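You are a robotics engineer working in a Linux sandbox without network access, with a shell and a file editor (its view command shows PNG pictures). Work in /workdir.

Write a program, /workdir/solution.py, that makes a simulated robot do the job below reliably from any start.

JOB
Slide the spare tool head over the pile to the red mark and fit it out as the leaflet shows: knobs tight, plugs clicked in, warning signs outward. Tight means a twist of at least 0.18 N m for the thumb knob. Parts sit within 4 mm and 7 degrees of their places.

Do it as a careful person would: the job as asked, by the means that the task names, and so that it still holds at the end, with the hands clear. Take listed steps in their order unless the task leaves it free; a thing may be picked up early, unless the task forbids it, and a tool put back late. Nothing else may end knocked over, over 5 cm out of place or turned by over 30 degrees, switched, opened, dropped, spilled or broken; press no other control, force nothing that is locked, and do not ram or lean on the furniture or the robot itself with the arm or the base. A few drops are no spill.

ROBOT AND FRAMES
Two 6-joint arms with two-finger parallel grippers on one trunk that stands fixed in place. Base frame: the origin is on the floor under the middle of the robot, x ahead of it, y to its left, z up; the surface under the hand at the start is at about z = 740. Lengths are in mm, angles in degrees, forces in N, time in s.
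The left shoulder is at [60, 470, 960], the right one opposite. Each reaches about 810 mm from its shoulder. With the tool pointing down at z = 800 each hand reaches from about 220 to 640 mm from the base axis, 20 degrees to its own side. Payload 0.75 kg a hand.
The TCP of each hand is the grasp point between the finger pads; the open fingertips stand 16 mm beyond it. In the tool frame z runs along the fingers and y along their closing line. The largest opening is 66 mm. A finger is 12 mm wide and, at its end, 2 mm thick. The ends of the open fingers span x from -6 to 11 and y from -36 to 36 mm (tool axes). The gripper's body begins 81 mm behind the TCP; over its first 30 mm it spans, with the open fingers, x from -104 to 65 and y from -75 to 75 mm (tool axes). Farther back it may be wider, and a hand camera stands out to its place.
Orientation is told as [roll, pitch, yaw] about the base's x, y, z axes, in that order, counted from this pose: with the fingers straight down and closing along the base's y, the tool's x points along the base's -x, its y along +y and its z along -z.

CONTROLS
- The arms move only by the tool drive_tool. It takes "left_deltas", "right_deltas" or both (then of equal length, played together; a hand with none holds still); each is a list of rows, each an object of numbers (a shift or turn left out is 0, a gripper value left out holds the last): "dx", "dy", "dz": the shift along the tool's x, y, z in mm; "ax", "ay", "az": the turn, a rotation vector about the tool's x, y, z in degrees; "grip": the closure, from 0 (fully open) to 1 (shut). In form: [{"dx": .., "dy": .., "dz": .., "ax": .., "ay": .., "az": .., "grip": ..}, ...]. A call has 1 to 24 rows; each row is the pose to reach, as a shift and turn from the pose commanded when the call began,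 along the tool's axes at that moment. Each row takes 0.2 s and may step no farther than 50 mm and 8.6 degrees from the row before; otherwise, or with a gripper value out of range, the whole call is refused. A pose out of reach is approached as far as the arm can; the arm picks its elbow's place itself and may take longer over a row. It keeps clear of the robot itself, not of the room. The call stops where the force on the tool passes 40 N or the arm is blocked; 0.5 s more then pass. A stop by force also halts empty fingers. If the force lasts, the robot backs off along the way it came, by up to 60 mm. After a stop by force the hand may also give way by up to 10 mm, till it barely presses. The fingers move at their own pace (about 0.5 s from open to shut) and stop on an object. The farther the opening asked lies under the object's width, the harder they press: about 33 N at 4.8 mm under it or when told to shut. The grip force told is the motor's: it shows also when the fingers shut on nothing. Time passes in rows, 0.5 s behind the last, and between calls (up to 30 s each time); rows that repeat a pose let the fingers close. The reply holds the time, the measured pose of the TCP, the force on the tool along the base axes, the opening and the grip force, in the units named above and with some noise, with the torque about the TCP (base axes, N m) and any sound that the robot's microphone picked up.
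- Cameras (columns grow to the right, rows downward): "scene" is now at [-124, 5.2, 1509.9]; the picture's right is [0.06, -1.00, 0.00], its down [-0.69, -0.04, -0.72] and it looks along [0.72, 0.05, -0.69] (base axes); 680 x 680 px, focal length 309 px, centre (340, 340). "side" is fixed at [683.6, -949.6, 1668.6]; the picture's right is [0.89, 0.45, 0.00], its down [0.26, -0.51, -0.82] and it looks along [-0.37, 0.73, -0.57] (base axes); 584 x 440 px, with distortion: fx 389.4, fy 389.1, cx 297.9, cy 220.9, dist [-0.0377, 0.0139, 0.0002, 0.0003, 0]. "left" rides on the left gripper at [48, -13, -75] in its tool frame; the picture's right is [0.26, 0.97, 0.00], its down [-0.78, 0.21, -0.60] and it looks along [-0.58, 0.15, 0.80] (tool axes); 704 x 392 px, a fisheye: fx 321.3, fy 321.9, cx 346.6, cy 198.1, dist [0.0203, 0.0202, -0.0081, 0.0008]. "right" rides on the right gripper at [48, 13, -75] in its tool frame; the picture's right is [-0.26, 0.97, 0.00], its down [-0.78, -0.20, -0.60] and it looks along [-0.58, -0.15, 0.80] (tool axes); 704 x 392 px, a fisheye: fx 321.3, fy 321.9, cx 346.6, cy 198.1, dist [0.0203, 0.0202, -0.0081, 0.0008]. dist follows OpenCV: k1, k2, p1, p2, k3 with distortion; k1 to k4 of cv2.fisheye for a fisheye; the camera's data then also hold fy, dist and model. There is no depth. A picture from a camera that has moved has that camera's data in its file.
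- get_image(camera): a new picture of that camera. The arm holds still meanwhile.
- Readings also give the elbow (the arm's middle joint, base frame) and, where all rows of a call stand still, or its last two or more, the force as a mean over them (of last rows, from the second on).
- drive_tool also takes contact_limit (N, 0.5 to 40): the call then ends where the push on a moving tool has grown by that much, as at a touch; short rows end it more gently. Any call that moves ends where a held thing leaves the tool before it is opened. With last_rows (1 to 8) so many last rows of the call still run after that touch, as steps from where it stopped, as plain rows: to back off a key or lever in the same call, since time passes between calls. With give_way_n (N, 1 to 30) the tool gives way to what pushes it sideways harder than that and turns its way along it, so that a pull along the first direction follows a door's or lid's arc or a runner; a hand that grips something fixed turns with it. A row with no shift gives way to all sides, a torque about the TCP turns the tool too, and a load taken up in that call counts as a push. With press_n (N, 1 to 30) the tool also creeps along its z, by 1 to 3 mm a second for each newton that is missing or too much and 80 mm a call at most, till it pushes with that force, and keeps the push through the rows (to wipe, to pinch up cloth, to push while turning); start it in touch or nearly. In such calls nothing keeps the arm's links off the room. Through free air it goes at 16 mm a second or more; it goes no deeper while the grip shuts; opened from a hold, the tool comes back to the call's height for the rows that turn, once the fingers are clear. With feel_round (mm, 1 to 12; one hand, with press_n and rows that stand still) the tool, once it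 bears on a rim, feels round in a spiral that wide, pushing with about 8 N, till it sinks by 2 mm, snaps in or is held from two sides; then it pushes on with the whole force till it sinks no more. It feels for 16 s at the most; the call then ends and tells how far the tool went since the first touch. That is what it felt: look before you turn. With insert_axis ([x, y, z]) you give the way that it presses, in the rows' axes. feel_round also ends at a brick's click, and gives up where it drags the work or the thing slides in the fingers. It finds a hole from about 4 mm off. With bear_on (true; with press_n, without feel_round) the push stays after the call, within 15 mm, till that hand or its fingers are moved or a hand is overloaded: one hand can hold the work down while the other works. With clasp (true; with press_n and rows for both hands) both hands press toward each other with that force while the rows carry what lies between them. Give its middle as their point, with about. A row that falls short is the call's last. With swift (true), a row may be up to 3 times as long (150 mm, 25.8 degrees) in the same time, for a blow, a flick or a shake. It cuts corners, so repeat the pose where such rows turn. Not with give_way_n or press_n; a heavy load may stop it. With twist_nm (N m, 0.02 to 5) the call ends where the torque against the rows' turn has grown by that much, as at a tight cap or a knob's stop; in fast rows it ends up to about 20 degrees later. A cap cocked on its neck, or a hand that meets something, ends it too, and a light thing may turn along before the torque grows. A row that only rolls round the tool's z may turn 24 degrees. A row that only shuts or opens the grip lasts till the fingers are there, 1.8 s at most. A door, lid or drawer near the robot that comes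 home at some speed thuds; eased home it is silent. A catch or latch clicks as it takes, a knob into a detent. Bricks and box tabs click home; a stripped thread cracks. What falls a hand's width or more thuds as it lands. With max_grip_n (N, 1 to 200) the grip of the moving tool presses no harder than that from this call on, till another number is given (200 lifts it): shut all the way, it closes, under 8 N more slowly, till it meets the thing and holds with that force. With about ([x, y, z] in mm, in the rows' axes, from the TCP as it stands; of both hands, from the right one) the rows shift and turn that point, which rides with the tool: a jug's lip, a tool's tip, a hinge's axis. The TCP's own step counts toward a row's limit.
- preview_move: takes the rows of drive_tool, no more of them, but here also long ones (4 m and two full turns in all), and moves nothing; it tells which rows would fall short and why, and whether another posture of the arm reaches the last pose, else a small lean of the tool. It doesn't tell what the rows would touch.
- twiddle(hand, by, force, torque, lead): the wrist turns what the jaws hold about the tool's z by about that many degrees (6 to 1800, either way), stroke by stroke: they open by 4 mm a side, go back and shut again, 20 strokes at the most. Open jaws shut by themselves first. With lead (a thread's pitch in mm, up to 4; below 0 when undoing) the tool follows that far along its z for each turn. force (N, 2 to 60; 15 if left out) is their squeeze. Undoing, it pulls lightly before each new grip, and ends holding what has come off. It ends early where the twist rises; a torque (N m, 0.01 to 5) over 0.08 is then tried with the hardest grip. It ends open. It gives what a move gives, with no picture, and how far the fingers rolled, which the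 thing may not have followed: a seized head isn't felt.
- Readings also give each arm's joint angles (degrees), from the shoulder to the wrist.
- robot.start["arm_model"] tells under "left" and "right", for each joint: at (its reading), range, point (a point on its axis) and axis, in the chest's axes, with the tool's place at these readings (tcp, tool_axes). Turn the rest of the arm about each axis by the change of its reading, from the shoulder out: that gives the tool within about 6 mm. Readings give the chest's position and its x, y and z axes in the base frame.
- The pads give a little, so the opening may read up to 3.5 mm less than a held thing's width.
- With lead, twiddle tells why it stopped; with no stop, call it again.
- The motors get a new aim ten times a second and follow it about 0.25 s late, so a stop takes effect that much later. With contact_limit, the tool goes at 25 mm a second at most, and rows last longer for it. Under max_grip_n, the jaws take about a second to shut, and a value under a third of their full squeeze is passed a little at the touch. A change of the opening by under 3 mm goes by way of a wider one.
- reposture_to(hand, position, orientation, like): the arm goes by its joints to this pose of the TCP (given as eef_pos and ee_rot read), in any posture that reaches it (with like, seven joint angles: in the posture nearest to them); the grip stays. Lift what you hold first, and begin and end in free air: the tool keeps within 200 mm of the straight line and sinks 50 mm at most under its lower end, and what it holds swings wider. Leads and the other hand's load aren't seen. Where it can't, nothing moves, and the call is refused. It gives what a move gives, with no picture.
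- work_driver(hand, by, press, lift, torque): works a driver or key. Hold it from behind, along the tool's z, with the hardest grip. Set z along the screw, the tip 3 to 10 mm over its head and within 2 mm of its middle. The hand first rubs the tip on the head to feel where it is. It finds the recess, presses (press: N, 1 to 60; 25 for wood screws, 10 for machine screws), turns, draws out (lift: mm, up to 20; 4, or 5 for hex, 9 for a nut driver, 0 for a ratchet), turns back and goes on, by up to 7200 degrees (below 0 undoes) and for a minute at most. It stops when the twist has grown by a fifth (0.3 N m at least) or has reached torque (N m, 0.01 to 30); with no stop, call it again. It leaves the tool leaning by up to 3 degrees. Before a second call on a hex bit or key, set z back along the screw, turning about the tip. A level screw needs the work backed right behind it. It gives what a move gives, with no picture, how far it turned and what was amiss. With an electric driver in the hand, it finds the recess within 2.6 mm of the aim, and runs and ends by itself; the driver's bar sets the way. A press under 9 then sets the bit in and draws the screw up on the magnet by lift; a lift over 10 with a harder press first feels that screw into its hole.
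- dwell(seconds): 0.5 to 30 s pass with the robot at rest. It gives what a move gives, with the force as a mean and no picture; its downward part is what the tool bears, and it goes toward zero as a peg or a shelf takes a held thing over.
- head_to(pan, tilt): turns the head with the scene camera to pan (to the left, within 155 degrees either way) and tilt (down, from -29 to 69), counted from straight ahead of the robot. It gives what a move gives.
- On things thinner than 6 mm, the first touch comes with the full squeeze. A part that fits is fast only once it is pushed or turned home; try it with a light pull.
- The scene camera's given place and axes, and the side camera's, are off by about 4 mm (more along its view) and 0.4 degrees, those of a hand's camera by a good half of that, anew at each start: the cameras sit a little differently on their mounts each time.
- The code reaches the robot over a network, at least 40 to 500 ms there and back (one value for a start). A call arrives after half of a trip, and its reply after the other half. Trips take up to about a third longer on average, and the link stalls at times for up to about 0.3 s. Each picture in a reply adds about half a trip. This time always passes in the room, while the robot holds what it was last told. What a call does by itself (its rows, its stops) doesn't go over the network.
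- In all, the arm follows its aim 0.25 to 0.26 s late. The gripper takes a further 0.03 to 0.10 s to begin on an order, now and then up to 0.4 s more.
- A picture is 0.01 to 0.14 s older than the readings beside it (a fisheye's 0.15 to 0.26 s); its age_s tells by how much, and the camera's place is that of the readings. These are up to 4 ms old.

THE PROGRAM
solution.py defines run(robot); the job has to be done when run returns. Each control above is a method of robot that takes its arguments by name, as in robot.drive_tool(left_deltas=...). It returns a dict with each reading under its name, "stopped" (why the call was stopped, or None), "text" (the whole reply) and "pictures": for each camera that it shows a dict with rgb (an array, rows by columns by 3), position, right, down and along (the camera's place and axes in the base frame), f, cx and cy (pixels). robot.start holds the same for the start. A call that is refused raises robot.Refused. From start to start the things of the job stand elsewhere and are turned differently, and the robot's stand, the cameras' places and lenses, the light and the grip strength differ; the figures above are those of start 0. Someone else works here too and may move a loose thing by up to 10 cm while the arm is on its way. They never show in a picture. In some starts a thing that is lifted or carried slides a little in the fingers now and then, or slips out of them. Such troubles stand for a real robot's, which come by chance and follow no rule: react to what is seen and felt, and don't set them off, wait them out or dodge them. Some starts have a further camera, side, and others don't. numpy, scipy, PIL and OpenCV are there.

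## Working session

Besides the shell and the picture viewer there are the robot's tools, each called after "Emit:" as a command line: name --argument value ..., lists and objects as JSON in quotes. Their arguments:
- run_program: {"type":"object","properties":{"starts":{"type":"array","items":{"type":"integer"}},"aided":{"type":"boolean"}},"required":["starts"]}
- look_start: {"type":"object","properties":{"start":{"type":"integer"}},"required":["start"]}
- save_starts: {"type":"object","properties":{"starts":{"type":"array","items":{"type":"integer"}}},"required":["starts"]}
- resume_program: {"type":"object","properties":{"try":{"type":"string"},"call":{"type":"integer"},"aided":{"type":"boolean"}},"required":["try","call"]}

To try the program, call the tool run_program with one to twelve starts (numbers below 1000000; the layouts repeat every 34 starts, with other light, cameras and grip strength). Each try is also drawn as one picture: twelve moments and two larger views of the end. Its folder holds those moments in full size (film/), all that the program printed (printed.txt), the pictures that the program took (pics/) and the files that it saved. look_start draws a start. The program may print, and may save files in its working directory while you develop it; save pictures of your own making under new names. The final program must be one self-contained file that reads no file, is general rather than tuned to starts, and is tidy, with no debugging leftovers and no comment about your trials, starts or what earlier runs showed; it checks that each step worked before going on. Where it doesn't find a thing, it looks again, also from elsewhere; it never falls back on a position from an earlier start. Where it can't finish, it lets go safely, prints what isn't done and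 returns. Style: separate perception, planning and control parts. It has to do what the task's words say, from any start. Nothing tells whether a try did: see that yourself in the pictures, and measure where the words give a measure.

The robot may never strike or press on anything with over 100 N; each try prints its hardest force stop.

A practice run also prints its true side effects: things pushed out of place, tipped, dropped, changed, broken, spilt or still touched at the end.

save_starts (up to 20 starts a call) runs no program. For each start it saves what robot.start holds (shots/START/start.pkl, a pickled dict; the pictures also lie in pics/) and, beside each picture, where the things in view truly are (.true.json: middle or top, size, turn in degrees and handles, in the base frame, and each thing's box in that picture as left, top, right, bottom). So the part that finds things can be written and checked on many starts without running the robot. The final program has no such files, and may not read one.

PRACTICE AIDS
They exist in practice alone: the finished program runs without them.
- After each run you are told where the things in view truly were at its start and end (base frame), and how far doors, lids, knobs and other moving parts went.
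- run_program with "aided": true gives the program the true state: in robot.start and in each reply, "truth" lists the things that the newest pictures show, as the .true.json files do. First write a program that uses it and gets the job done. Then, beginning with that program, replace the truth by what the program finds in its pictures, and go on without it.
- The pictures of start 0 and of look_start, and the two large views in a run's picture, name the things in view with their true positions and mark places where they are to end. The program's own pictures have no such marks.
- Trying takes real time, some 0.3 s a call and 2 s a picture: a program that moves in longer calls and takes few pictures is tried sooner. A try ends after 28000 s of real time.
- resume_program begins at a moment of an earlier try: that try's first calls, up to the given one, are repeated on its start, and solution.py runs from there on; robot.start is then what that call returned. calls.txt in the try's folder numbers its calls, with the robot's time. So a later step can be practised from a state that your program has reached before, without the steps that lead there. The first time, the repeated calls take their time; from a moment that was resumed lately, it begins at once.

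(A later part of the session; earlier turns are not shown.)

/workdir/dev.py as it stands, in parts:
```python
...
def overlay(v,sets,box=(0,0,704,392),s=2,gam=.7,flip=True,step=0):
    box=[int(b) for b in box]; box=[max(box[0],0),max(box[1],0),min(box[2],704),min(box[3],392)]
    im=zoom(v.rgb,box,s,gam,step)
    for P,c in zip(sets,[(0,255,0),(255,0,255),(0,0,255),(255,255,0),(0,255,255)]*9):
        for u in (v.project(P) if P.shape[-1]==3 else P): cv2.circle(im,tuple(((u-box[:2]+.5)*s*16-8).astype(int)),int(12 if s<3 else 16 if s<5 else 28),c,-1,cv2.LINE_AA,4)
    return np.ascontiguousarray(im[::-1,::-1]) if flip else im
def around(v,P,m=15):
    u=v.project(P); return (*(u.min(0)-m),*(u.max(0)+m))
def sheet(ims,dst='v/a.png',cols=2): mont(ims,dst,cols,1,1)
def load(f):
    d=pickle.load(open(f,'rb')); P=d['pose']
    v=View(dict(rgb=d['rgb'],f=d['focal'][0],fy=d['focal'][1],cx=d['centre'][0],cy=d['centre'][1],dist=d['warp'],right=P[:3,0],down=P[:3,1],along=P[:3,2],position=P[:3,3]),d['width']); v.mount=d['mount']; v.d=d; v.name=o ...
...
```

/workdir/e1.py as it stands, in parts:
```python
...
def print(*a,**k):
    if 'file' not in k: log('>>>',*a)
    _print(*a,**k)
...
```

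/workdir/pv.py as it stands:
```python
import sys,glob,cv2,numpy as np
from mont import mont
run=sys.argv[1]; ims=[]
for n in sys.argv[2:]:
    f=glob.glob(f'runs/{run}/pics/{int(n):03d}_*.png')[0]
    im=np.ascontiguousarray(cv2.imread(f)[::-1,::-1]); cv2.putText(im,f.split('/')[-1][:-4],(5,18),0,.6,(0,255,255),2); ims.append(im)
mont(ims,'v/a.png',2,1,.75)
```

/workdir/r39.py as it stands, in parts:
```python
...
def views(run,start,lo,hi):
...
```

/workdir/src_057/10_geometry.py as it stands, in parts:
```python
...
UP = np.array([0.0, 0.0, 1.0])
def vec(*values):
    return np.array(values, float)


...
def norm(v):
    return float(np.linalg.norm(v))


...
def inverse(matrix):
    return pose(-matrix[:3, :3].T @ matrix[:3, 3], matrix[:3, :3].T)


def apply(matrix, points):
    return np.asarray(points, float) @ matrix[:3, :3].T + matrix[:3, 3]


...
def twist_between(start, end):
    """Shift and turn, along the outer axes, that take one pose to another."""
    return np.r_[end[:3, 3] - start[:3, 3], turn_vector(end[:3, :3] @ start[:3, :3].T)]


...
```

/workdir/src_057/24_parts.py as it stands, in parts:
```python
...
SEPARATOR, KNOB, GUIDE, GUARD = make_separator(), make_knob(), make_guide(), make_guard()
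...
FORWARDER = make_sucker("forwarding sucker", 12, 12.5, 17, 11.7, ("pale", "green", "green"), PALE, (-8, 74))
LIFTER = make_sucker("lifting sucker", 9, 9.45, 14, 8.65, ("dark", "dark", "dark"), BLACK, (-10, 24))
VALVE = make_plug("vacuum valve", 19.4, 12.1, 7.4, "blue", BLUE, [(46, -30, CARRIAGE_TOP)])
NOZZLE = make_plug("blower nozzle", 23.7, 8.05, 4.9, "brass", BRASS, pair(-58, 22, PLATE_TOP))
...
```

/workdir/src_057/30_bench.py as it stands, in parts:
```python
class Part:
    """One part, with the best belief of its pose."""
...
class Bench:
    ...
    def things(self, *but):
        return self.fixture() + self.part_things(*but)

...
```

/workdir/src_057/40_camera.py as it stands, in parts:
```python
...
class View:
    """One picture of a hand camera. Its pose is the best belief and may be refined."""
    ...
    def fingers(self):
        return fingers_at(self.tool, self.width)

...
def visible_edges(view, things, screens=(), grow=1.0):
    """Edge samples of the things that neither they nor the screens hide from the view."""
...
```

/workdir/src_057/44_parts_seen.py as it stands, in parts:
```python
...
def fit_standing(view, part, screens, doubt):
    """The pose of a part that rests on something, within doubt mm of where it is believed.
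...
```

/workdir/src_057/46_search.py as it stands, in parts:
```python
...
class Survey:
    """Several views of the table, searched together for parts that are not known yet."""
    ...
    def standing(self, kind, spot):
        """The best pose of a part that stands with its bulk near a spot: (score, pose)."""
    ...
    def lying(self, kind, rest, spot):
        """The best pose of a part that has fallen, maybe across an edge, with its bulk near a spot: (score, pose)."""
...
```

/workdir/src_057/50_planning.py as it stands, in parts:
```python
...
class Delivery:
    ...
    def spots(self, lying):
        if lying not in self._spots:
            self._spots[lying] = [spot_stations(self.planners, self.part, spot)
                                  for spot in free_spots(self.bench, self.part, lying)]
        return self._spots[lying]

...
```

```bash
cd /workdir; cat > r41.py <<'EOF'
from r39 import *
run,start,lo,hi=sys.argv[1],*map(int,sys.argv[2:5]); kn=vec(*map(float,sys.argv[5:7]),740)
B,V,org=views(run,start,lo,hi); S=Survey(B,(),V); k=kn-org
print([v.name for v in S.views])
for rest in KNOB.rests:
    h=apply(rest,KNOB.bulk)[2]; sp=S.spots(KNOB,h); d=np.linalg.norm((sp-k)[:,:2],axis=1); t=time.time()
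    s,w=S.lying(KNOB,rest,sp[d.argmin()]) if rest[2,2]<.9 else S.standing(KNOB,sp[d.argmin()])
    print('rank',d.argmin(),round(d.min(),1),round(s,2),w[:3,2],apply(w,KNOB.middle)-k,round(time.time()-t,1))
for kind in (VALVE,NOZZLE,LIFTER,FORWARDER):
    t=time.time(); print(kind.name,round(S.standing(kind,k+kind.bulk)[0],2),round(time.time()-t,2))
EOF
export OMP_NUM_THREADS=1 OPENBLAS_NUM_THREADS=1; (python r41.py 057_start685 685 405 409 316 -156; python r41.py 057_start685 685 405 447 316 -156) > a.txt 2>&1 & (python r41.py 057_start686 686 388 392 291 -331; python r41.py 057_start686 686 388 410 291 -331) > b.txt 2>&1; wait; cat a.txt b.txt; python pv.py 057_start685 450 452 457 467 470 479 490 500; cat src/50_planning.py
```

```text
['405_right', '407_right', '409_right']
rank 0 4.5 0.34 [0. 0. 1.] [ 0.    2.5  14.15] 0.1
rank 0 2.0 0.54 [-0.04  1.    0.  ] [-0.32 -0.35 14.91] 0.8
rank 0 8.2 0.4 [ 0.13 -0.15 -0.98] [-0.62  2.22 15.77] 0.6
vacuum valve 0.09 0.01
blower nozzle 0.06 0.01
lifting sucker 0.1 0.01
forwarding sucker 0.11 0.02
['405_right', '407_right', '409_right', '411_right', '415_right', '417_right', '421_left', '423_left', '425_left', '429_left', '433_left', '435_left', '437_left', '440_left', '443_left', '445_left', '447_left']
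rank 0 2.0 0.32 [0. 0. 1.] [-1.5   6.5  14.15] 0.2
rank 0 2.0 0.55 [-0.  1. -0.] [-0.49 -0.35 15.04] 1.3
rank 0 4.5 0.41 [ 0.07 -0.14 -0.99] [ 0.16  0.19 15.91] 0.9
vacuum valve 0.24 0.02
blower nozzle 0.17 0.02
lifting sucker 0.06 0.05
forwarding sucker 0.07 0.04
['388_right', '390_right', '392_right']
rank 1 3.2 0.21 [0. 0. 1.] [ 0.    2.   14.15] 0.1
rank 1 5.8 0.35 [-0.99  0.1   0.05] [-0.18 -0.48 14.69] 0.8
rank 2 5.8 0.22 [ 0.13 -0.15 -0.98] [-0.62  0.22 14.24] 0.5
vacuum valve 0.09 0.01
blower nozzle 0.04 0.01
lifting sucker 0.1 0.01
forwarding sucker 0.12 0.01
['388_right', '390_right', '392_right', '394_right', '396_right', '398_right', '402_left', '404_left', '406_left', '408_left', '410_left']
rank 0 3.2 0.22 [0. 0. 1.] [-0.5   0.5  14.15] 0.2
rank 0 5.8 0.39 [-0.99  0.14  0.06] [-0.2  -0.16 14.6 ] 1.3
rank 0 8.6 0.23 [ 0.1  -0.04 -0.99] [-0.    0.69 14.45] 0.9
vacuum valve 0.09 0.05
blower nozzle 0.04 0.02
lifting sucker 0.06 0.02
forwarding sucker 0.09 0.02


# =============================================================================
# Planning: where the hand can hold a part, and how it gets there
# =============================================================================

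WAY_OUT = 45.0              # how far the open hand backs away from a part
LIFT = 35.0                 # how far a part is first raised
CRUISE = 245.0              # the tool's height on long ways


def clearance(points, things, enough, floor=0.0):
    """Least distance from the points to the table and the things, up to enough."""
    least = min(enough, points[:, 2].min() - floor)
    low, high = points.min(0), points.max(0)
    for body, where in things:
        reach, middle = max(least, 0.0), where[:3, :3] @ body.middle + where[:3, 3]
        if norm(middle - middle.clip(low, high)) > body.radius + reach:
            continue
        local = (points - where[:3, 3]) @ where[:3, :3]
        near = (np.abs(local - body.middle) < body.half + reach).all(1)
        if near.any():
            least = min(least, body.distance(local[near]).min())
    return least


class Stance:
    """The hand at a part: its pose, its opening when shut and when open, and the way it comes and goes."""

    def __init__(self, tool=None, width=0.0, spare=0.0, way_out=None, cost=np.inf):
        self.tool, self.width, self.opening = tool, width, min(width + spare, OPENING)
        self.way_out, self.cost = way_out, cost

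    @property
    def outside(self):
        return shifted(self.tool, self.way_out)


class Planner:
    """Plans for one arm."""

    def __init__(self, side, calibration, bench):
        self.side, self.calibration, self.bench = side, calibration, bench
        self.linkage = calibration.linkage

    def strain(self, tools, most=1.0):
        return self.linkage.strain(self.calibration.flange(tools), most)

    def room(self, tool, opening, things, load=None):
        """Clearance of the fingers with their load, which may graze the table, and of the palm and the forearm."""
        fingers = finger_skins(opening) if load is None else np.vstack([finger_skins(opening), load])
        frames = self.linkage.frames(self.linkage.joints(self.calibration.flange(tool)))
        forearm = apply(self.calibration.stand, np.linspace(frames[3][:3, 3], frames[5][:3, 3], 12))
        things = things + [self.bench.leaflet, (TRUNK, self.bench.base)]
        return (clearance(apply(tool, fingers), things, 12.0, floor=-1.0),
                min(clearance(apply(tool, PALM_SKINS[self.side]), things, 20.0),
                    clearance(forearm, things[:-1], 50.0) - 30))

    def _crowding(self, tools, opening, things):
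        """The cost of coming near things at any of these poses."""
        cost = 0.0
        for tool in tools:
            fingers, palm = self.room(tool, opening, things)
            if fingers < 0.5 or palm < 2:
                return np.inf
            cost = max(cost, max(0, 6 - fingers) / 2 + max(0, 14 - palm) / 4 + max(0, 6 - palm) / 2)
        return cost

    def _brushes(self, tool, opening, way_out, things):
        """Whether the open fingers meet one of the things as they leave."""
        skin = apply(tool, finger_skins(opening))
        return clearance(np.vstack([skin + share * way_out for share in (0, 0.2, 0.4, 0.7)]), things, 2.0, -np.inf) < 1

    def stance(self, tool, width, lift, things, strain, own):
        """The best opening and way out for a hold at this pose, where the part takes up some width.

        own: the part itself, as a list of things, where it may be in the fingers' way.
        """
        best = Stance()
        held = self._crowding(np.linspace(tool, shifted(tool, lift), 2 + int(norm(lift) / 40)), width, things)
        for spare, price in ((16, 0.0), (10, 0.4), (6, 1.2)):
            if held + price + strain >= best.cost:
                break
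            for k, way in enumerate((unit(UP - tool[:3, 2]), UP, -tool[:3, 2])):
                tools = np.array([shifted(tool, way * WAY_OUT * share) for share in (0, 0.5, 1)])
                cost = strain + price + 0.05 * k + 0.3 * self.strain(tools[-1])
                if cost + held < best.cost and not (own and self._brushes(tool, width + spare, way * WAY_OUT, own)):
                    cost += max(held, self._crowding(tools, width + spare, things))
                    if cost < best.cost:
                        best = Stance(tool, width, spare, way * WAY_OUT, cost)
        return best

    def _raised(self, tool, height):
        joints = self.linkage.raised(self.calibration.flange(tool), UP * max(0.0, height - tool[2, 3]), 8.0)
        return self.calibration.unflange(self.linkage.tool(joints))

    def gaze(self, target, aside, lean, distance):
        """A pose, well over the work, in which the camera sees a point beside the fingertips."""
        axes = leaning(heading(target - self.calibration.shoulder) + aside, lean)
        eye, along = self.calibration.seen_mount[:3, 3], self.calibration.seen_mount[:3, 2]
        sight = unit(0.6 * along - 0.4 * unit(eye))
        return self._raised(pose(target - axes @ (eye + sight * distance), axes), 200)

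    def can_hover(self, tool):
        return self.strain(tool) < np.inf and min(self.room(tool, OPENING, self.bench.things())) >= 12

    def vantage(self, target, obstacles):
        """A pose, well clear of some obstacles, in which the camera faces a point of the head; or None."""
        ahead = heading(target - self.calibration.shoulder)
        skin = np.vstack([finger_skins(OPENING), PALM_SKINS[self.side]])
        for distance, aside, lean in itertools.product((230, 270, 310), (12, 25, 40), (30, 20)):
            tool = self.gaze(target, -ahead - outward(self.side) * aside, lean, distance)
            if self.can_hover(tool) and clearance(apply(tool, skin), obstacles, 50.0) >= 50:
                return tool
        return None

    def route(self, start, goal, opening, things, load=None):
        """Poses to pass through, joint by joint, on a clear way to the goal. A load is carried low."""
        def room(tool):
            sag = min(12.0, 0.15 * min(norm(tool[:3, 3] - end[:3, 3]) for end in (start, goal)))
            return min(self.room(shifted(tool, -sag * UP), opening, things, load))

        def least_room(way):
            joints = self.calibration.joints(np.array([start, *way, goal]))
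            legs = [np.linspace(a, b, 2 + int(np.abs(b - a).max() / 1.5)) for a, b in zip(joints, joints[1:])]
            return min(room(self.calibration.tool(q)) for q in np.vstack(legs))

        def between(a, b, share):
            first, last = self.calibration.joints(np.array([a, b]))
            return self.calibration.tool(first + share * (last - first))

        ways, low = [], max(start[2, 3], goal[2, 3])
        if norm(goal[:3, 3] - start[:3, 3]) < 150:
            ways += [[]] + [[self._raised(end, CRUISE)] for end in (goal, start) if load is None]
        for height in [low, low + 25, low + 50, low + 80] * (load is not None) + [CRUISE, CRUISE + 60]:
            up, over = self._raised(start, height), self._raised(goal, height)
            ways += [[between(up, over, share), over] for share in ((0,) if load is None else (0.6, 0.3, 0))]
        for way_out in (-start[:3, 2], unit(UP - start[:3, 2])):
            back = shifted(start, WAY_OUT * way_out)
            if self.strain(back) < np.inf:
                ways.append([back, self._raised(back, CRUISE), self._raised(goal, CRUISE)])
        enough, rooms = min(room(start), room(goal)) - 1.0, []
        for way in ways:
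            rooms.append(least_room(way))
            if rooms[-1] >= enough:
                break
        if max(rooms) < min(enough, 0.0) - 1.0:
            raise Trouble(f"the {self.side} hand has no clear way")
        return ways[int(np.argmax(rooms))] + [goal]


def way_up(part):
    """How a part is first raised. One that lies along the fixture's front is drawn out from under what overhangs."""
    x, y, z = part.middle
    tucked_in = not part.upright and -120 < x < -65 and abs(y + TRAVEL / 2) < LANE_END and z < 40
    return vec(-30 * tucked_in, 0, LIFT)


def passage(bench, kind, seat):
    """A part on its way into a seat, as things."""
    return [(kind.body, shifted(bench.seat(kind, seat), way))
            for way in (kind.high * UP + kind.lead_in, kind.entry * UP, 0 * UP)]


def in_the_way(bench, part, seat):
    """The loose parts that a part might touch as it goes into a seat."""
    room = passage(bench, part.kind, seat)
    return [other for other in bench.parts if other.seat is None and other is not part
            and clearance(apply(other.pose, other.kind.skin), room, 10.0, -np.inf) < 6]


def askew_grasps(kind):
    """Each grasp also with the pads askew to the part, which gives way as they shut; and by how much."""
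    skews = list(itertools.product((0, -10, 10, -20, 20), (0,) if kind.round else (0, -12, 12)))
    hinges = unit(np.cross(kind.grasps[:, :3, 1], UP) + 1e-3 * kind.grasps[:, :3, 2 if kind.round else 0])
    tools = [[nudged(tool, np.r_[0, 0, 0, tilt * hinge + twist * UP], site) for tilt, twist in skews]
             for tool, site, hinge in zip(kind.grasps, kind.sites, hinges)]
    return np.array(tools), np.hypot(*np.transpose(skews))


class Station:
    """A part at one pose, and one arm's best stance there for each of its grasps."""

    def __init__(self, planner, part, where, lift, things, askew=False, price=0.0):
        kind = self.kind = part.kind
        self.planner, self.lift, self.things = planner, lift, things
        lying = bool(where[2, 2] < 0.9)
        self.own = [(kind.body, where)] * (lying or kind is SEPARATOR)
        self.costs = kind.costs + 2 * part.mishaps[planner.side] + 25 * kind.frail * lying
        grasps, skews = askew_grasps(kind) if askew else (kind.grasps[:, None], np.zeros(1))
        self.tools = (where @ kind.symmetries @ grasps[:, :, None]).reshape(len(grasps), -1, 4, 4)
        self.skews = np.repeat(skews, len(kind.symmetries))
        flat = self.tools.reshape(-1, 4, 4)
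        strains = (planner.strain(flat) + planner.strain(pose(self.lift) @ flat)) / 2
        self.strains = np.where(flat[:, 2, 2] < 0.1, strains + price, np.inf).reshape(len(grasps), -1) + self.skews / 7
        if kind is GUIDE:       # it is best not turned about
            self.strains[:, 1::2] += 3
        if not lying:           # no finger may come under its foot
            self.strains[np.abs(kind.grasps[:, 2, 1]) > 0.9] = np.inf
        self.floor = self.strains.min(1)        # per grasp, what a stance costs at the least
        self._stances = {}

    def stance(self, grasp):
        if grasp not in self._stances:
            best = Stance()
            for i in np.argsort(self.strains[grasp]):
                if self.strains[grasp, i] >= best.cost:
                    break
                width = self.kind.widths[grasp] + 0.22 * self.skews[i]
                stance = self.planner.stance(self.tools[grasp, i], width, self.lift, self.things,
                                             self.strains[grasp, i], self.own)
                best = min(best, stance, key=lambda s: s.cost)
            self._stances[grasp], self.floor[grasp] = best, best.cost
        return self._stances[grasp]


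class Transfer:
    """The cheapest way for one of the arms to bring a part from one pose to another.

    takes and puts hold a station for each arm. The cost is inf where there is no way.
    """

    def __init__(self, takes, puts):
        self.cost = np.inf
        self.offer = None           # the transfer by which the other arm holds the part out, if it does
        options = [(take.costs[g] + take.floor[g] + put.floor[g], g, take, put)
                   for take, put in zip(takes, puts) for g in range(len(take.floor))]
        for floor, g, take, put in sorted(options, key=lambda option: option[0]):
            if floor >= self.cost:
                break
            cost = take.costs[g] + put.stance(g).cost
            if cost + take.floor[g] < self.cost and cost + take.stance(g).cost < self.cost:
                self.side, self.grasp = take.planner.side, g
                self.take, self.put = take.stance(g), put.stance(g)
                self.place = self.put.tool @ inverse(take.kind.grasps[g])
                self.cost = cost + self.take.cost

    @staticmethod
    def floor(takes, puts):
        return min((take.costs + take.floor + put.floor).min() for take, put in zip(takes, puts))


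class Hold:
    """A station that has but one grasp and stance."""

    def __init__(self, planner, part, grasp, stance):
        self.planner, self.kind, self.costs = planner, part.kind, 2 * part.mishaps[planner.side]
        self.floor = np.where(np.arange(len(self.costs)) == grasp, stance.cost, np.inf)
        self.stance = lambda _: stance


class Meeting:
    """Plans transfers in which the part may pass from hand to hand, in the air between the arms."""

    PRICE, BACK = 8.0, 100.0        # the cost of passing it; how far the hands come and go along their fingers

    def __init__(self, planners, part):
        kind, bench = part.kind, planners[0].bench
        self.planners, self.part, self.kind, self.things = planners, part, kind, bench.things(part)
        middle = apply(bench.base, (410, 0, TABLE_TOP + 230))
        turns = Rotation.random(1500, random_state=0).as_matrix()
        self.places = np.array([pose(middle - rotation @ kind.middle, rotation) for rotation in turns])
< truncated lines 295-306 >
...ner.side) < -0.2)
        strains[apt] = planner.strain(tools[apt]) + planner.strain(tools[apt] @ pose(-self.BACK * UP)) / 2
        return strains

    def stances(self, grasps):
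        """The left and the right hand's stances where they meet with these grasps."""
        if grasps not in self._stances:
            place = self.places[(self.strains[0][grasps[0]] + self.strains[1][grasps[1]]).argmin()]
            left, right = both = [Stance(tool, self.kind.widths[grasp], 18, -self.BACK * tool[:3, 2], 0.0)
                                  for grasp in grasps for tool in [place @ self.kind.grasps[grasp]]]
            skin = apply(left.tool, np.vstack([finger_skins(left.opening), PALM_SKINS["left"]]))
            room = min(clearance(skin, hand_at("right", right.tool, right.opening), 25.0),
                       *[2 * min(planner.room(tool, stance.opening, self.things)) + 1
                         for planner, stance in zip(self.planners, both) for tool in (stance.tool, stance.outside)])
            self.costs[grasps] += (25 - room) / 5 if room > 9 else np.inf
            self._stances[grasps] = both
        return self._stances[grasps]

    def _cheapest(self, takes, arm, costs, passes):
        """The cost and the (arm, grasp) of the holds that end with an arm; costs: what follows, by its grasp."""
        costs = costs + takes[arm].costs
        if not passes:
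            costs = costs + takes[arm].floor
            return costs.min(), [(arm, costs.argmin())]
        pairs = (self.costs if arm else self.costs.T) + costs
        cost, holds = self._cheapest(takes, 1 - arm, pairs.min(1), passes - 1)
        return cost, holds + [(arm, pairs[holds[-1][1]].argmin())]

    def transfer(self, takes, puts):
        """The last of the transfers from one station to the other. Costs are refined till the cheapest holds stay."""
        holds, last = [], None
        while holds != last:
            last, (cost, holds) = holds, min(self._cheapest(takes, arm, puts[arm].floor, passes)
                                             for arm in (0, 1) for passes in range(3))
            if cost == np.inf:
                return Transfer([], [])
            stances = [takes[holds[0][0]].stance(holds[0][1])]
            for giver, taker in zip(holds, holds[1:]):
                both = self.stances(tuple(grasp for _, grasp in sorted((giver, taker))))
                stances += [both[giver[0]], both[taker[0]]]
            stances.append(puts[holds[-1][0]].stance(holds[-1][1]))
        transfer = None
        for (arm, grasp), take, put in zip(holds, stances[::2], stances[1::2]):
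            offer, transfer = transfer, Transfer(*[[Hold(self.planners[arm], self.part, grasp, stance)]
                                                   for stance in (take, put)])
            transfer.offer, transfer.cost = offer, cost
        return transfer


def transfers_of(planners, part):
    """The function that plans a part's transfers from station to station."""
    passes = part.kind.topples or part.kind is SEPARATOR and not part.upright
    return Meeting(planners, part).transfer if passes else Transfer


def stations(planners, part, where, lift, **options):
    things = planners[0].bench.things(part)
    return [Station(planner, part, where, lift, things, **options) for planner in planners]


def spot_stations(planners, part, spot):
    """The stations at a spot on the table. It costs more toward the front edge, over which a part may fall."""
    return stations(planners, part, spot, LIFT * UP, price=max(0.0, -125 - apply(spot, part.kind.middle)[0]) / 35)


def free_spots(bench, part, lying=False):
    """Clear places on the table, before the robot, where the part can be stood, or laid."""
    kind = part.kind
    fixture = sum((passage(bench, SEPARATOR, seat) for seat in bench.free_seats(SEPARATOR)), bench.fixture())
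    if lying:
        options = kind.rests[1:], (-145, -175), range(-320, 321, 80), range(0, 360, 45)
    else:
        yaws = (0,) if kind.round else (0, -40, 40, -90, 90)
        options = kind.rests[:1], (-122, -136, -155, -175), range(-320, 321, 40), yaws
    for rest, x, y, yaw in itertools.product(*options):
        spot = pose(rotation=rot_z(yaw)) @ rest
        centre = apply(spot, kind.middle * lying)
        spot = shifted(spot, (x - centre[0], apply(bench.base, (400, y, 0))[1] - centre[1], 0))
        skin = apply(spot, kind.skin)
        if (clearance(skin, fixture, 18.0, -np.inf) >= 18
                and clearance(skin, bench.part_things(part), 30.0, -np.inf) >= 30 - 10 * lying):
            yield spot


class Delivery:
    """Plans the transfers that bring a part to a seat, if need be by way of the table."""

    def __init__(self, planners, part):
        self.planners, self.part, self.bench = planners, part, planners[0].bench
        self.start = stations(planners, part, part.pose, way_up(part), askew=True)
        self.transfer, self._spots = transfers_of(planners, part), {}

    def spots(self, lying):
        if lying not in self._spots:
            self._spots[lying] = [spot_stations(self.planners, self.part, spot)
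                                  for spot in free_spots(self.bench, self.part, lying)]
        return self._spots[lying]

    def plan(self, seat):
        """The transfers and their cost, which is inf where there is no way."""
        kind = self.part.kind
        end = stations(self.planners, self.part, shifted(self.bench.seat(kind, seat), kind.short * UP),
                       (kind.high - kind.short) * UP)
        transfers, cost = self.upright(end)
        return (transfers, cost) if cost < np.inf else self._laid_down_first(end)

    def upright(self, end, start=None):
        """Straight to the end, or with a stop on the table where the part is stood."""
        start = start or self.start
        best, relay = [self.transfer(start, end)], self.part.kind.relay
        cost = best[0].cost
        if cost > relay + 3:
            def floor(spot):
                return relay + Transfer.floor(start, spot) + Transfer.floor(spot, end)

            for spot in sorted(self.spots(False), key=floor)[:60]:
                if floor(spot) < cost - 0.5:
                    hops = [Transfer(start, spot), Transfer(spot, end)]
                    if relay + hops[0].cost + hops[1].cost < cost:
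                        best, cost = hops, relay + hops[0].cost + hops[1].cost
        return best, cost

    def aside(self):
        """The transfer to a free spot on the table; its cost is inf where there is none."""
        spots = sorted(self.spots(not self.part.upright), key=lambda spot: Transfer.floor(self.start, spot))
        return min([Transfer(self.start, spot) for spot in spots[:20] or [[]]], key=lambda transfer: transfer.cost)

    def _laid_down_first(self, end):
        """For a part that lies badly: it is first laid where it is easier to take."""
        def floor(spot):
            return Transfer.floor(self.start, spot) + min(Transfer.floor(spot, end), 25)

        if any(station.stance(grasp).cost < np.inf for station in self.start for grasp in range(len(station.floor))):
            hops = ((Transfer(self.start, spot), spot) for spot in sorted(self.spots(True), key=floor))
            for hop, spot in itertools.islice(((hop, spot) for hop, spot in hops if hop.cost < np.inf), 12):
                rest, cost = self.upright(end, spot)
                if cost < np.inf:
                    return [hop] + rest, hop.cost + 10 + cost
        return [], np.inf


def plan_rest(planners, side, part, grasp):
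    """The transfer that stands, or else lays, a held part on the table; or None.

    A part that topples is stood only as a last resort. After some mishaps no part is passed on any more.
    """
    held = [Hold(planner, part, grasp, Stance(cost=0.0 if planner.side == side else np.inf)) for planner in planners]
    held[SIDES.index(side)].costs[grasp] = 0
    transfer = transfers_of(planners, part) if part.mishaps[side][grasp] < 4 else Transfer
    for lying, most in ((False, 6), (True, np.inf), (False, np.inf))[part.kind.topples:]:
        best = Transfer([], [])
        spots = free_spots(planners[0].bench, part, lying)
        for spot in sorted(spots, key=lambda spot: norm(spot[:3, 3] - part.middle)):
            if best.cost > 2.5:
                best = min(best, transfer(held, spot_stations(planners, part, spot)), key=lambda option: option.cost)
        if best.cost < most:
            return best
    return None


def plan_step(planners, kind):
    """Share the loose parts of a kind among its free seats: (part, seat, transfers) of the first."""
    bench = planners[0].bench
    parts, seats = bench.loose(kind), bench.free_seats(kind)
    deliveries = [Delivery(planners, part) for part in parts]
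    plans = {(delivery.part, seat): delivery.plan(seat) for delivery in deliveries for seat in seats}

    def cost(pairing):
        return min(plans[pairing][1], 1000.0)

    shares = [list(zip(some, order)) for some in itertools.permutations(parts)
              for order in itertools.permutations(seats)]
    first = min(min(shares, key=lambda share: sum(map(cost, share))), key=cost, default=None)
    return (*first, plans[first][0]) if first and cost(first) < 1000 else None


def plan_slide(planners, distance):
    """The arm, and its stance, that can move the head's handle by a distance along y."""
    bench = planners[0].bench
    handle, things = Part(GRIP, bench.head), [thing for thing in bench.things() if thing[0] is not HEAD]
    ends = [[Station(planner, handle, shifted(bench.head, HANDLE + (0, y, 3)), 5 * UP, things) for planner in planners]
            for y in (0, distance)]
    return Transfer(*ends)


def plan_pressing(planners, plug):
    """The arm, and its stance, that can press home a plug that stands in its hole."""
    places = plug.pose, shifted(plug.pose, -plug.kind.bite * UP)
    ends = [stations(planners, plug, where, 0 * UP) for where in places]
    for station in ends[0]:
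        station.costs = np.where(plug.kind.grasps[:, 2, 2] < -0.45, station.costs, np.inf)
    return Transfer(*ends)


def plan_squaring(planners, separator):
    """The arm, and its stance, that can push a fitted separator's web against the plate."""
    before = stations(planners, Part(WEB, separator.pose), separator.pose, 5 * UP)
    return Transfer(before, before)


class Stroke:
    """The longest clockwise sweep that an arm can make about a knob, with its hand at some lean."""

    STEP, OPENING = 8.0, 42.0

    def __init__(self, planner, knob, lean):
        self.side, self.lean = planner.side, lean
        things, grip = planner.bench.things(knob), apply(knob.pose, KNOB_GRIP)
        ahead = heading(grip - planner.calibration.shoulder)

        def tool(azimuth):
            axes = leaning(ahead + azimuth, lean)
            return pose(grip - axes[:, 2] * PINCH[2], axes)

        def free(azimuth):
            fingers, palm = planner.room(tool(azimuth), self.OPENING, things)
            stretch = planner.linkage.stretch(planner.calibration.flange(tool(azimuth)))
            return planner.strain(tool(azimuth)) < np.inf and stretch < 596 and fingers > 3 and palm > 8

        left, right = (list(itertools.takewhile(free, np.arange(0, end, np.sign(end) * self.STEP)))
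                       for end in (155, -155))
        self.tools = np.array([tool(azimuth) for azimuth in left[:0:-1] + right])
        self.sweep = self.STEP * (len(self.tools) - 1)
        self.cost = 360 / self.sweep + lean / 12 if self.sweep > 0 else np.inf


def plan_stroke(planners, knob):
    return min((Stroke(planner, knob, lean) for planner in planners for lean in (0, 12, 18, 24, 32, 40, 48)),
               key=lambda stroke: stroke.cost)


def holding(kind, place, hold, tool):
    """The tool's pose, next to the given one, that puts a held part at a place."""
    if not kind.round:
        return min((place @ symmetry @ inverse(hold) for symmetry in kind.symmetries),
                   key=lambda option: norm(twist_between(tool, option)[3:]))
    axes = aligning((tool @ hold)[:3, 2], place[:3, 2]) @ tool[:3, :3]
    return pose(place[:3, 3] - axes @ hold[:3, 3], axes)


def centred(hold, kind, grasp):
    """The part's pose in the tool's frame once the shutting fingers have centred it."""
    across = min((symmetry @ kind.grasps[grasp] for symmetry in kind.symmetries),
                 key=lambda tool: norm(turn_vector(hold @ tool)))
    pinch = apply(hold @ across, PINCH)
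    twist = np.r_[0, -pinch[1], 0, turn_vector(aligning((hold @ across)[:3, 1], vec(0, 1, 0)))]
    return nudged(hold, twist, pinch)


class Lookouts:
    """The poses from which one arm can overlook the table, and how well each shows each point."""

    def __init__(self, planner, view, points):
        self.planner, self.tools, self.eyes, shown = planner, [], [], []
        bench, mount, view = planner.bench, planner.calibration.seen_mount, copy.copy(view)
        depth = depth_image(view, view.fingers())
        over_table = [(apply(bench.base, (x, y, TABLE_TOP + z)), range(-90, 91, 30), (-25, -5, 15, 35), (0,))
                      for x, y, z in itertools.product(range(270, 790, 85), range(-560, 561, 112), (250, 330))]
        over_lane = [(vec(x, y, z), (-25, 0, 25), (20, 40, 60), (-120, -80, -40, 40, 80, 120))
                      for x, y, z in itertools.product((100, 135), range(-360, 321, 85), (190, 250))]
        for eye, *turns in over_table + over_lane:
            ahead = heading(eye - planner.calibration.shoulder)
            axes = [leaning(ahead + aside, lean) @ rot_z(roll) for aside, lean, roll in itertools.product(*turns)]
            tools = np.array([pose(eye - rotation @ mount[:3, 3], rotation) for rotation in axes])
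            tools = tools[planner.strain(tools) < 2.5]
            if len(tools):
                near = ((520 - np.linalg.norm(points - eye, axis=1)) / 200).clip(0, 1)
                near *= ~hidden(eye, points, bench.fixture(), 2.0)
            for tool in tools:
                view.pose = tool @ mount
                pixels = view.project(points)
                shown.append(near * view.shows(pixels, 25) * (sample(depth, pixels)[:, 0] > 1000))
                self.tools.append(tool)
                self.eyes.append(eye)
        self.shown, self.worth = np.array(shown, np.float32), np.ones(len(shown))

    def best(self, wishes):
        """The number and the merit of the pose that shows most of what is wished for."""
        merits = self.shown @ wishes * self.worth
        for number in np.argsort(-merits):
            if self.planner.can_hover(self.tools[number]):
                return number, merits[number]
            self.worth[number] = 0
        return 0, 0.0

    def forget(self):
        self.worth[:] = 1

    def used(self, number):
        """Later views had better be from elsewhere."""
        self.worth *= np.clip(np.linalg.norm(self.eyes - self.eyes[number], axis=1) / 200, 0.3, 1)
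```

View /workdir/v/a.png

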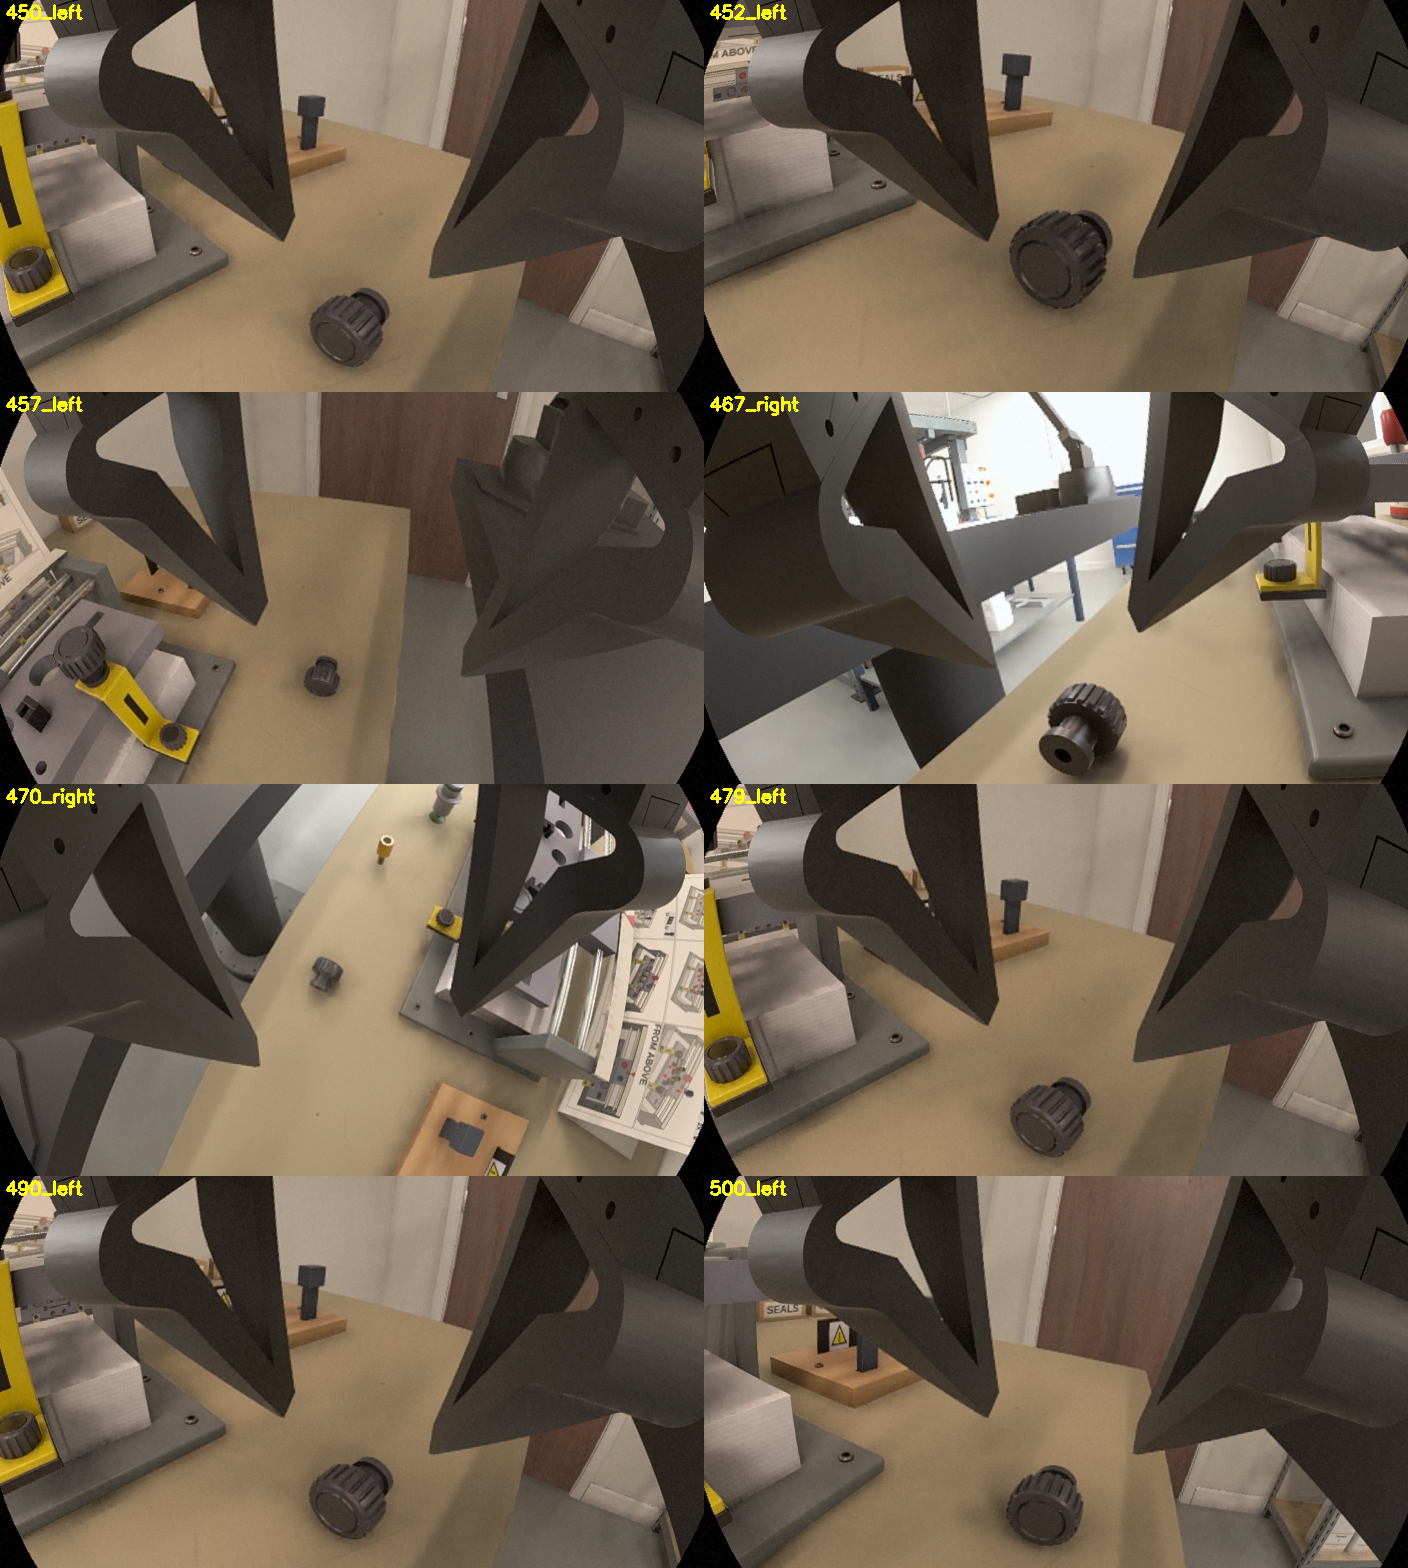

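```bash
cd /workdir; cat > r42.py <<'EOF'
from r39 import *
run,start='057_start685',685
B,V,org=views(run,start,405,447); S=Survey(B,(),V); k=vec(316,-156,740)-org
s,w=S.lying(KNOB,KNOB.rests[1],k+15*UP); print(s,w)
pickle.dump(w,open('v/knob685.pkl','wb'))
poses,org,mounts=pickle.load(open(f'v/{run}.pkl','rb'))
def rd(n,side):
    p=f'runs/{run}/pics/{n:03d}_{side}.png'; d=json.load(open(p[:-3]+'json')); d['rgb']=cv2.imread(p)[...,::-1]; return View(d,46.)
ref=rd(450,'left'); C=poses[450][0]@inverse(ref.read_pose); ims=[]
mount=views(run,start,450,450)[1][0].mount
for n in (450,452,479,490):
    v=rd(n,'left'); v.pose=C@v.read_pose; v.mount=mount
    p=Part(KNOB,w)
    for doubt in (3,1.5):
        where,fit=fit_standing(v,p,B.things(),doubt); print(n,doubt,fit.support,fit.count,twist_between(w,where)); p.pose=where
    P=visible_edges(v,[(KNOB.body,where)],v.fingers())[0]
    ims.append(overlay(v,[P],around(v,P,20),s=5))
sheet(ims)
EOF
python r42.py; grep -n "TRUNK" -A6 src/2*.py | head -40; grep -n "stopped" -B12 -A6 src/60_arm.py; sed -n '/^def visible_edges/,/^def fit_camera/p' src/40_camera.py; sed -n '/def lathe/,/def strip/p' src/20_models.py
```

```text
0.5545153960889163 [[  -0.03   -1.     -0.   -174.45]
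 [  -0.     -0.      1.   -240.5 ]
 [  -1.      0.03   -0.     15.09]
 [   0.      0.      0.      1.  ]]
450 3 0.7380642890930176 140 [ 0.44 -0.11 -0.74  0.24 -0.02  0.07]
450 1.5 0.7388050556182861 140 [ 0.44 -0.13 -0.76  0.24 -0.03  0.06]
452 3 0.6445134878158569 135 [-0.78  1.1  -0.32  0.12  0.01 -0.06]
452 1.5 0.6511187553405762 135 [-0.78  1.1  -0.33  0.12  0.   -0.06]
479 3 0.748717725276947 142 [ 0.37 -0.2  -0.55  0.3  -0.01  0.08]
479 1.5 0.74859619140625 142 [ 0.37 -0.2  -0.56  0.3  -0.01  0.08]
490 3 0.7395047545433044 138 [ 0.11  0.17 -1.16  0.18  0.01 -0.08]
490 1.5 0.7414432764053345 138 [ 0.12  0.15 -1.17  0.18  0.01 -0.09]
src/22_fixture.py:70:TRUNK = Body(10.0).box((-200, 125), (-650, 650), (840, 925), edges=False)
src/22_fixture.py:71:TRUNK.box((-200, 200), (-160, 160), (0, 880), edges=False)
src/22_fixture.py-72-TABLE_TOP = 740.0
89-            before = before.clip(middle - play, middle + play)
90-        miss, strain = before - self.joints, middles[-1] - self.joints
91-        if np.abs(miss).max() < 1.0:
92-            gain = 0.2 * miss * (np.abs(middles[-1] - before) > 0.99 * play)
93-            self.bias = (self.bias + gain.clip(strain - play, strain + play)).clip(-0.5, 0.5)
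94-
95-    def _joints_for(self, tools):
96-        return self.calibration.joints(inverse(self.drift) @ np.array(tools))
97-
98-    # -- commands ----------------------------------------------------------------
99-
100-    def drive(self, aims, **options):
101:        """Run through the commands, a row or more for each. False if the robot stopped short."""
102-        poses, last, before = [], self.command, self.joints
103-        longest = 3 if options.get("swift") else 1
104-        for aim in aims:
105-            step = twist_between(last, aim)
106-            count = 1 + int(max(norm(step[:3]) / 49, norm(step[3:]) / 8.5) / longest)
107-            poses += [blend(last, aim, (i + 1) / count) for i in range(count)]
108-            last = aim
109-        while poses:
110-            count = 8 if longest > 1 and norm(twist_between(self.command, poses[:8][-1])[3:]) > 100 else 24
111-            steps = [inverse(self.command) @ p for p in poses[:count]]
112-            rows = [dict(zip(("dx", "dy", "dz", "ax", "ay", "az", "grip"),
113-                             map(float, np.r_[step[:3, 3], turn_vector(step), self.closure])))
114-                    for step in steps]
115-            self._note(self.robot.drive_tool(**{f"{self.side}_deltas": rows}, **options))
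116-            self.clicked |= any(line.startswith("heard") and ("snap" in line or "click" in line)
117-                                for line in self.reading["text"].splitlines())
118:            if self.reading["stopped"] or "out of reach" in self.reading["text"]:
119-                self.command, self.adrift = self.read_tool, True
120-                return False
121-            self.command, poses = poses[:count][-1], poses[count:]
122-        self._learn_bias(before, aims)
123-        return True
124-
--
167-        for i in range(count):
168-            for _ in range(60):
169-                middle = self.linkage.joints(command) - lead - self.bias
170-                rest = (joints + (middle - joints) * self.CREEP / count).clip(middle - play, middle + play)
171-                reached = apply(self.drift @ self.calibration.tool(rest), point)
172-                miss = heeded @ (start + shift * (i + 1) / count - reached)
173-                if norm(miss) < 0.08 or self.linkage.stretch(command) > self.linkage.FULL_STRETCH:
174-                    break
175-                command = shifted(command, 0.45 * miss @ self.calibration.stand[:3, :3])
176-            aims.append(command)
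177-            joints = rest
178-        if not self.drive(aims):
179:            raise Trouble(f"the {self.side} hand was stopped")
180-
181-    def settle(self, goal, point, slack, tries=3):
182-        """Glide till a point of the tool is within slack (along x, y and z) of the goal."""
183-        for _ in range(tries):
184-            miss = goal - apply(self.tool, point)
185-            if norm(miss / slack) <= 1:
def visible_edges(view, things, screens=(), grow=1.0):
    """Edge samples of the things that neither they nor the screens hide from the view."""
    points, tangents = [], []
    for body, where in things:
        p, t = body.outline(apply(inverse(where), view.eye))
        points.append(apply(where, p))
        tangents.append(t @ where[:3, :3].T)
    points, tangents = np.vstack(points), np.vstack(tangents)
    keep = view.shows(view.project(points))
    keep &= np.abs((unit(points - view.eye) * tangents).sum(1)) < 0.97
    points, tangents = points[keep], tangents[keep]
    keep = ~hidden(view.eye, points, things, -0.15) & ~hidden(view.eye, points, screens, grow)
    return points[keep], tangents[keep]


def edge_normals(view, points, tangents):
    pixels = view.project(points)
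    along = unit(view.project(points + 0.2 * tangents) - pixels)
    return pixels, np.stack([-along[..., 1], along[..., 0]], -1)


def edge_agreement(view, pixels, normals, blur=0):
    """Per sample, from -1 to 1: does the picture have an edge of that direction there?"""
    field = (sample(view.grain(blur), pixels).astype(np.float32) - 128) / 127
    nx, ny = normals[..., 0], normals[..., 1]
    return (field[..., 0] * (nx * nx - ny * ny) + field[..., 1] * 2 * nx * ny) * view.shows(pixels)


def nearest_edges(view, pixels, normals, reach):
    """Offset along each normal to the likeliest edge within reach, and its weight."""
    steps = np.arange(-np.ceil(reach) - 1.5, np.ceil(reach) + 1.6, 0.5)
    line = pixels[:, None] + steps[:, None] * normals[:, None]
    along = np.stack([normals[:, 1], -normals[:, 0]], -1)[:, None]
    rows = [sample(view.tone, line + k * along) for k in (-1, 0, 1)]
    mean = sum(rows) / 3
    across = np.sqrt(((mean[:, 2:] - mean[:, :-2]) ** 2).mean(2))
    aside = np.sqrt((((rows[2] - rows[0]) / 2)[:, 1:-1] ** 2).mean(2))
    low, mid, high = across[:, :-2], across[:, 1:-1], across[:, 2:]
    clarity = (mid ** 2 - 2 * aside[:, 1:-1] ** 2).clip(0) / (mid ** 2 + 0.035 ** 2)
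    merit = clarity * mid ** 0.25 * ((mid >= low) & (mid > high))
    merit = merit * np.exp(-0.5 * (steps[2:-2] / (0.7 * reach)) ** 2)
    i, k = np.arange(len(pixels)), merit.argmax(1)
    offsets = steps[2:-2][k]
    for _ in range(2):
        offsets = offsets + edge_centres(view, pixels + offsets[:, None] * normals, normals)
    return offsets, clarity[i, k] * (merit[i, k] > 0)


def edge_centres(view, pixels, normals):
    """Offset along each normal to the middle of the step in light that lies near the pixel."""
    steps = np.arange(-2, 2.1, 0.5)
    line = pixels[:, None] + np.r_[steps - 0.25, 2.25][:, None] * normals[:, None]
    along = np.stack([normals[:, 1], -normals[:, 0]], -1)[:, None]
    rises = np.diff(sum(sample(view.light, line + k * along) for k in (-1, 0, 1)), axis=1)
    weights = (rises * rises[:, 3:6].sum(1, keepdims=True)).sum(2).clip(0) ** 2 + 1e-15
    return weights @ steps / weights.sum(1)


class Fit:
    """Result of an edge fit: the motion found, and how well the picture bears it out."""

    def __init__(self, motion, support, count, covariance):
        self.motion, self.support, self.count = motion, support, count
        self.covariance = covariance
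        self.spread = np.sqrt(np.diag(covariance).clip(0))


def fit_edges(view, points, tangents, pivot, freedom, reaches=(6, 4, 3, 2, 1.5, 1.5)):
    """Move edge samples rigidly till they lie on the picture's edges.

    freedom is a 6 x n matrix: its columns are the twists about the pivot that are
    allowed, each as large as one standard deviation of what is known beforehand.
    """
    count = freedom.shape[1]
    state, covariance, support = np.zeros(count), freedom @ freedom.T, 0.0
    if len(points) < 8:
        return Fit(np.eye(4), 0.0, len(points), covariance)
    for reach in reaches:
        motion = nudged(np.eye(4), freedom @ state, pivot)
        moved = apply(motion, points)
        pixels, normals = edge_normals(view, moved, tangents @ motion[:3, :3].T)
        offsets, weights = nearest_edges(view, pixels, normals, reach)
        weights = weights * view.shows(pixels)
        pull = np.stack([((view.project(moved + 0.1 * axis) - pixels) * normals).sum(1) * 10
                         for axis in np.eye(3)], 1)
        lever = moved - apply(motion, pivot)
        slope = np.c_[pull, np.radians(np.cross(lever, pull))] @ freedom
        change = np.zeros(count)
        for _ in range(4):
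            miss = offsets - slope @ change
            trust = weights / (1 + (miss / (0.45 * reach)) ** 2) ** 2 / max(1.0, 0.5 * reach) ** 2
            info = slope.T @ (slope * trust[:, None]) + np.eye(count)
            change = np.linalg.solve(info, slope.T @ (trust * offsets) - state)
        state += change
        support = float(np.mean(weights * (np.abs(offsets - slope @ change) < 1.0)))
        covariance = freedom @ np.linalg.solve(info, freedom.T)
    return Fit(nudged(np.eye(4), freedom @ state, pivot), support, len(points), covariance)


def best_swing(view, points, tangents, spans, step, blur):
    """Search turns about the eye that bring the edge samples onto edges; best first."""
    pixels, normals = edge_normals(view, points, tangents)
    axes = view.pose[:3, :3].T
    flow = np.stack([view.project(apply(nudged(np.eye(4), np.r_[0, 0, 0, axis], view.eye), points))
                     - pixels for axis in axes], -1)
    grids = [np.arange(-round(s / d), round(s / d) + 1) * d
             for s, d in zip(spans, (step, step, 2 * step))]
    turns = np.stack(np.meshgrid(*grids, indexing="ij"), -1).reshape(-1, 3)
    scores = np.concatenate([
        edge_agreement(view, pixels + np.einsum("pij,tj->tpi", flow, part), normals, blur).mean(1)
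        for part in np.array_split(turns, 1 + len(turns) * len(points) // 400000)])
    best = []
    for i in np.argsort(-scores)[:200]:
        if len(best) < 3 and all(norm(turns[i] - other) > 4 * step for other in best):
            best.append(turns[i])
    return [nudged(np.eye(4), np.r_[0, 0, 0, t @ axes], view.eye) for t in best]
```

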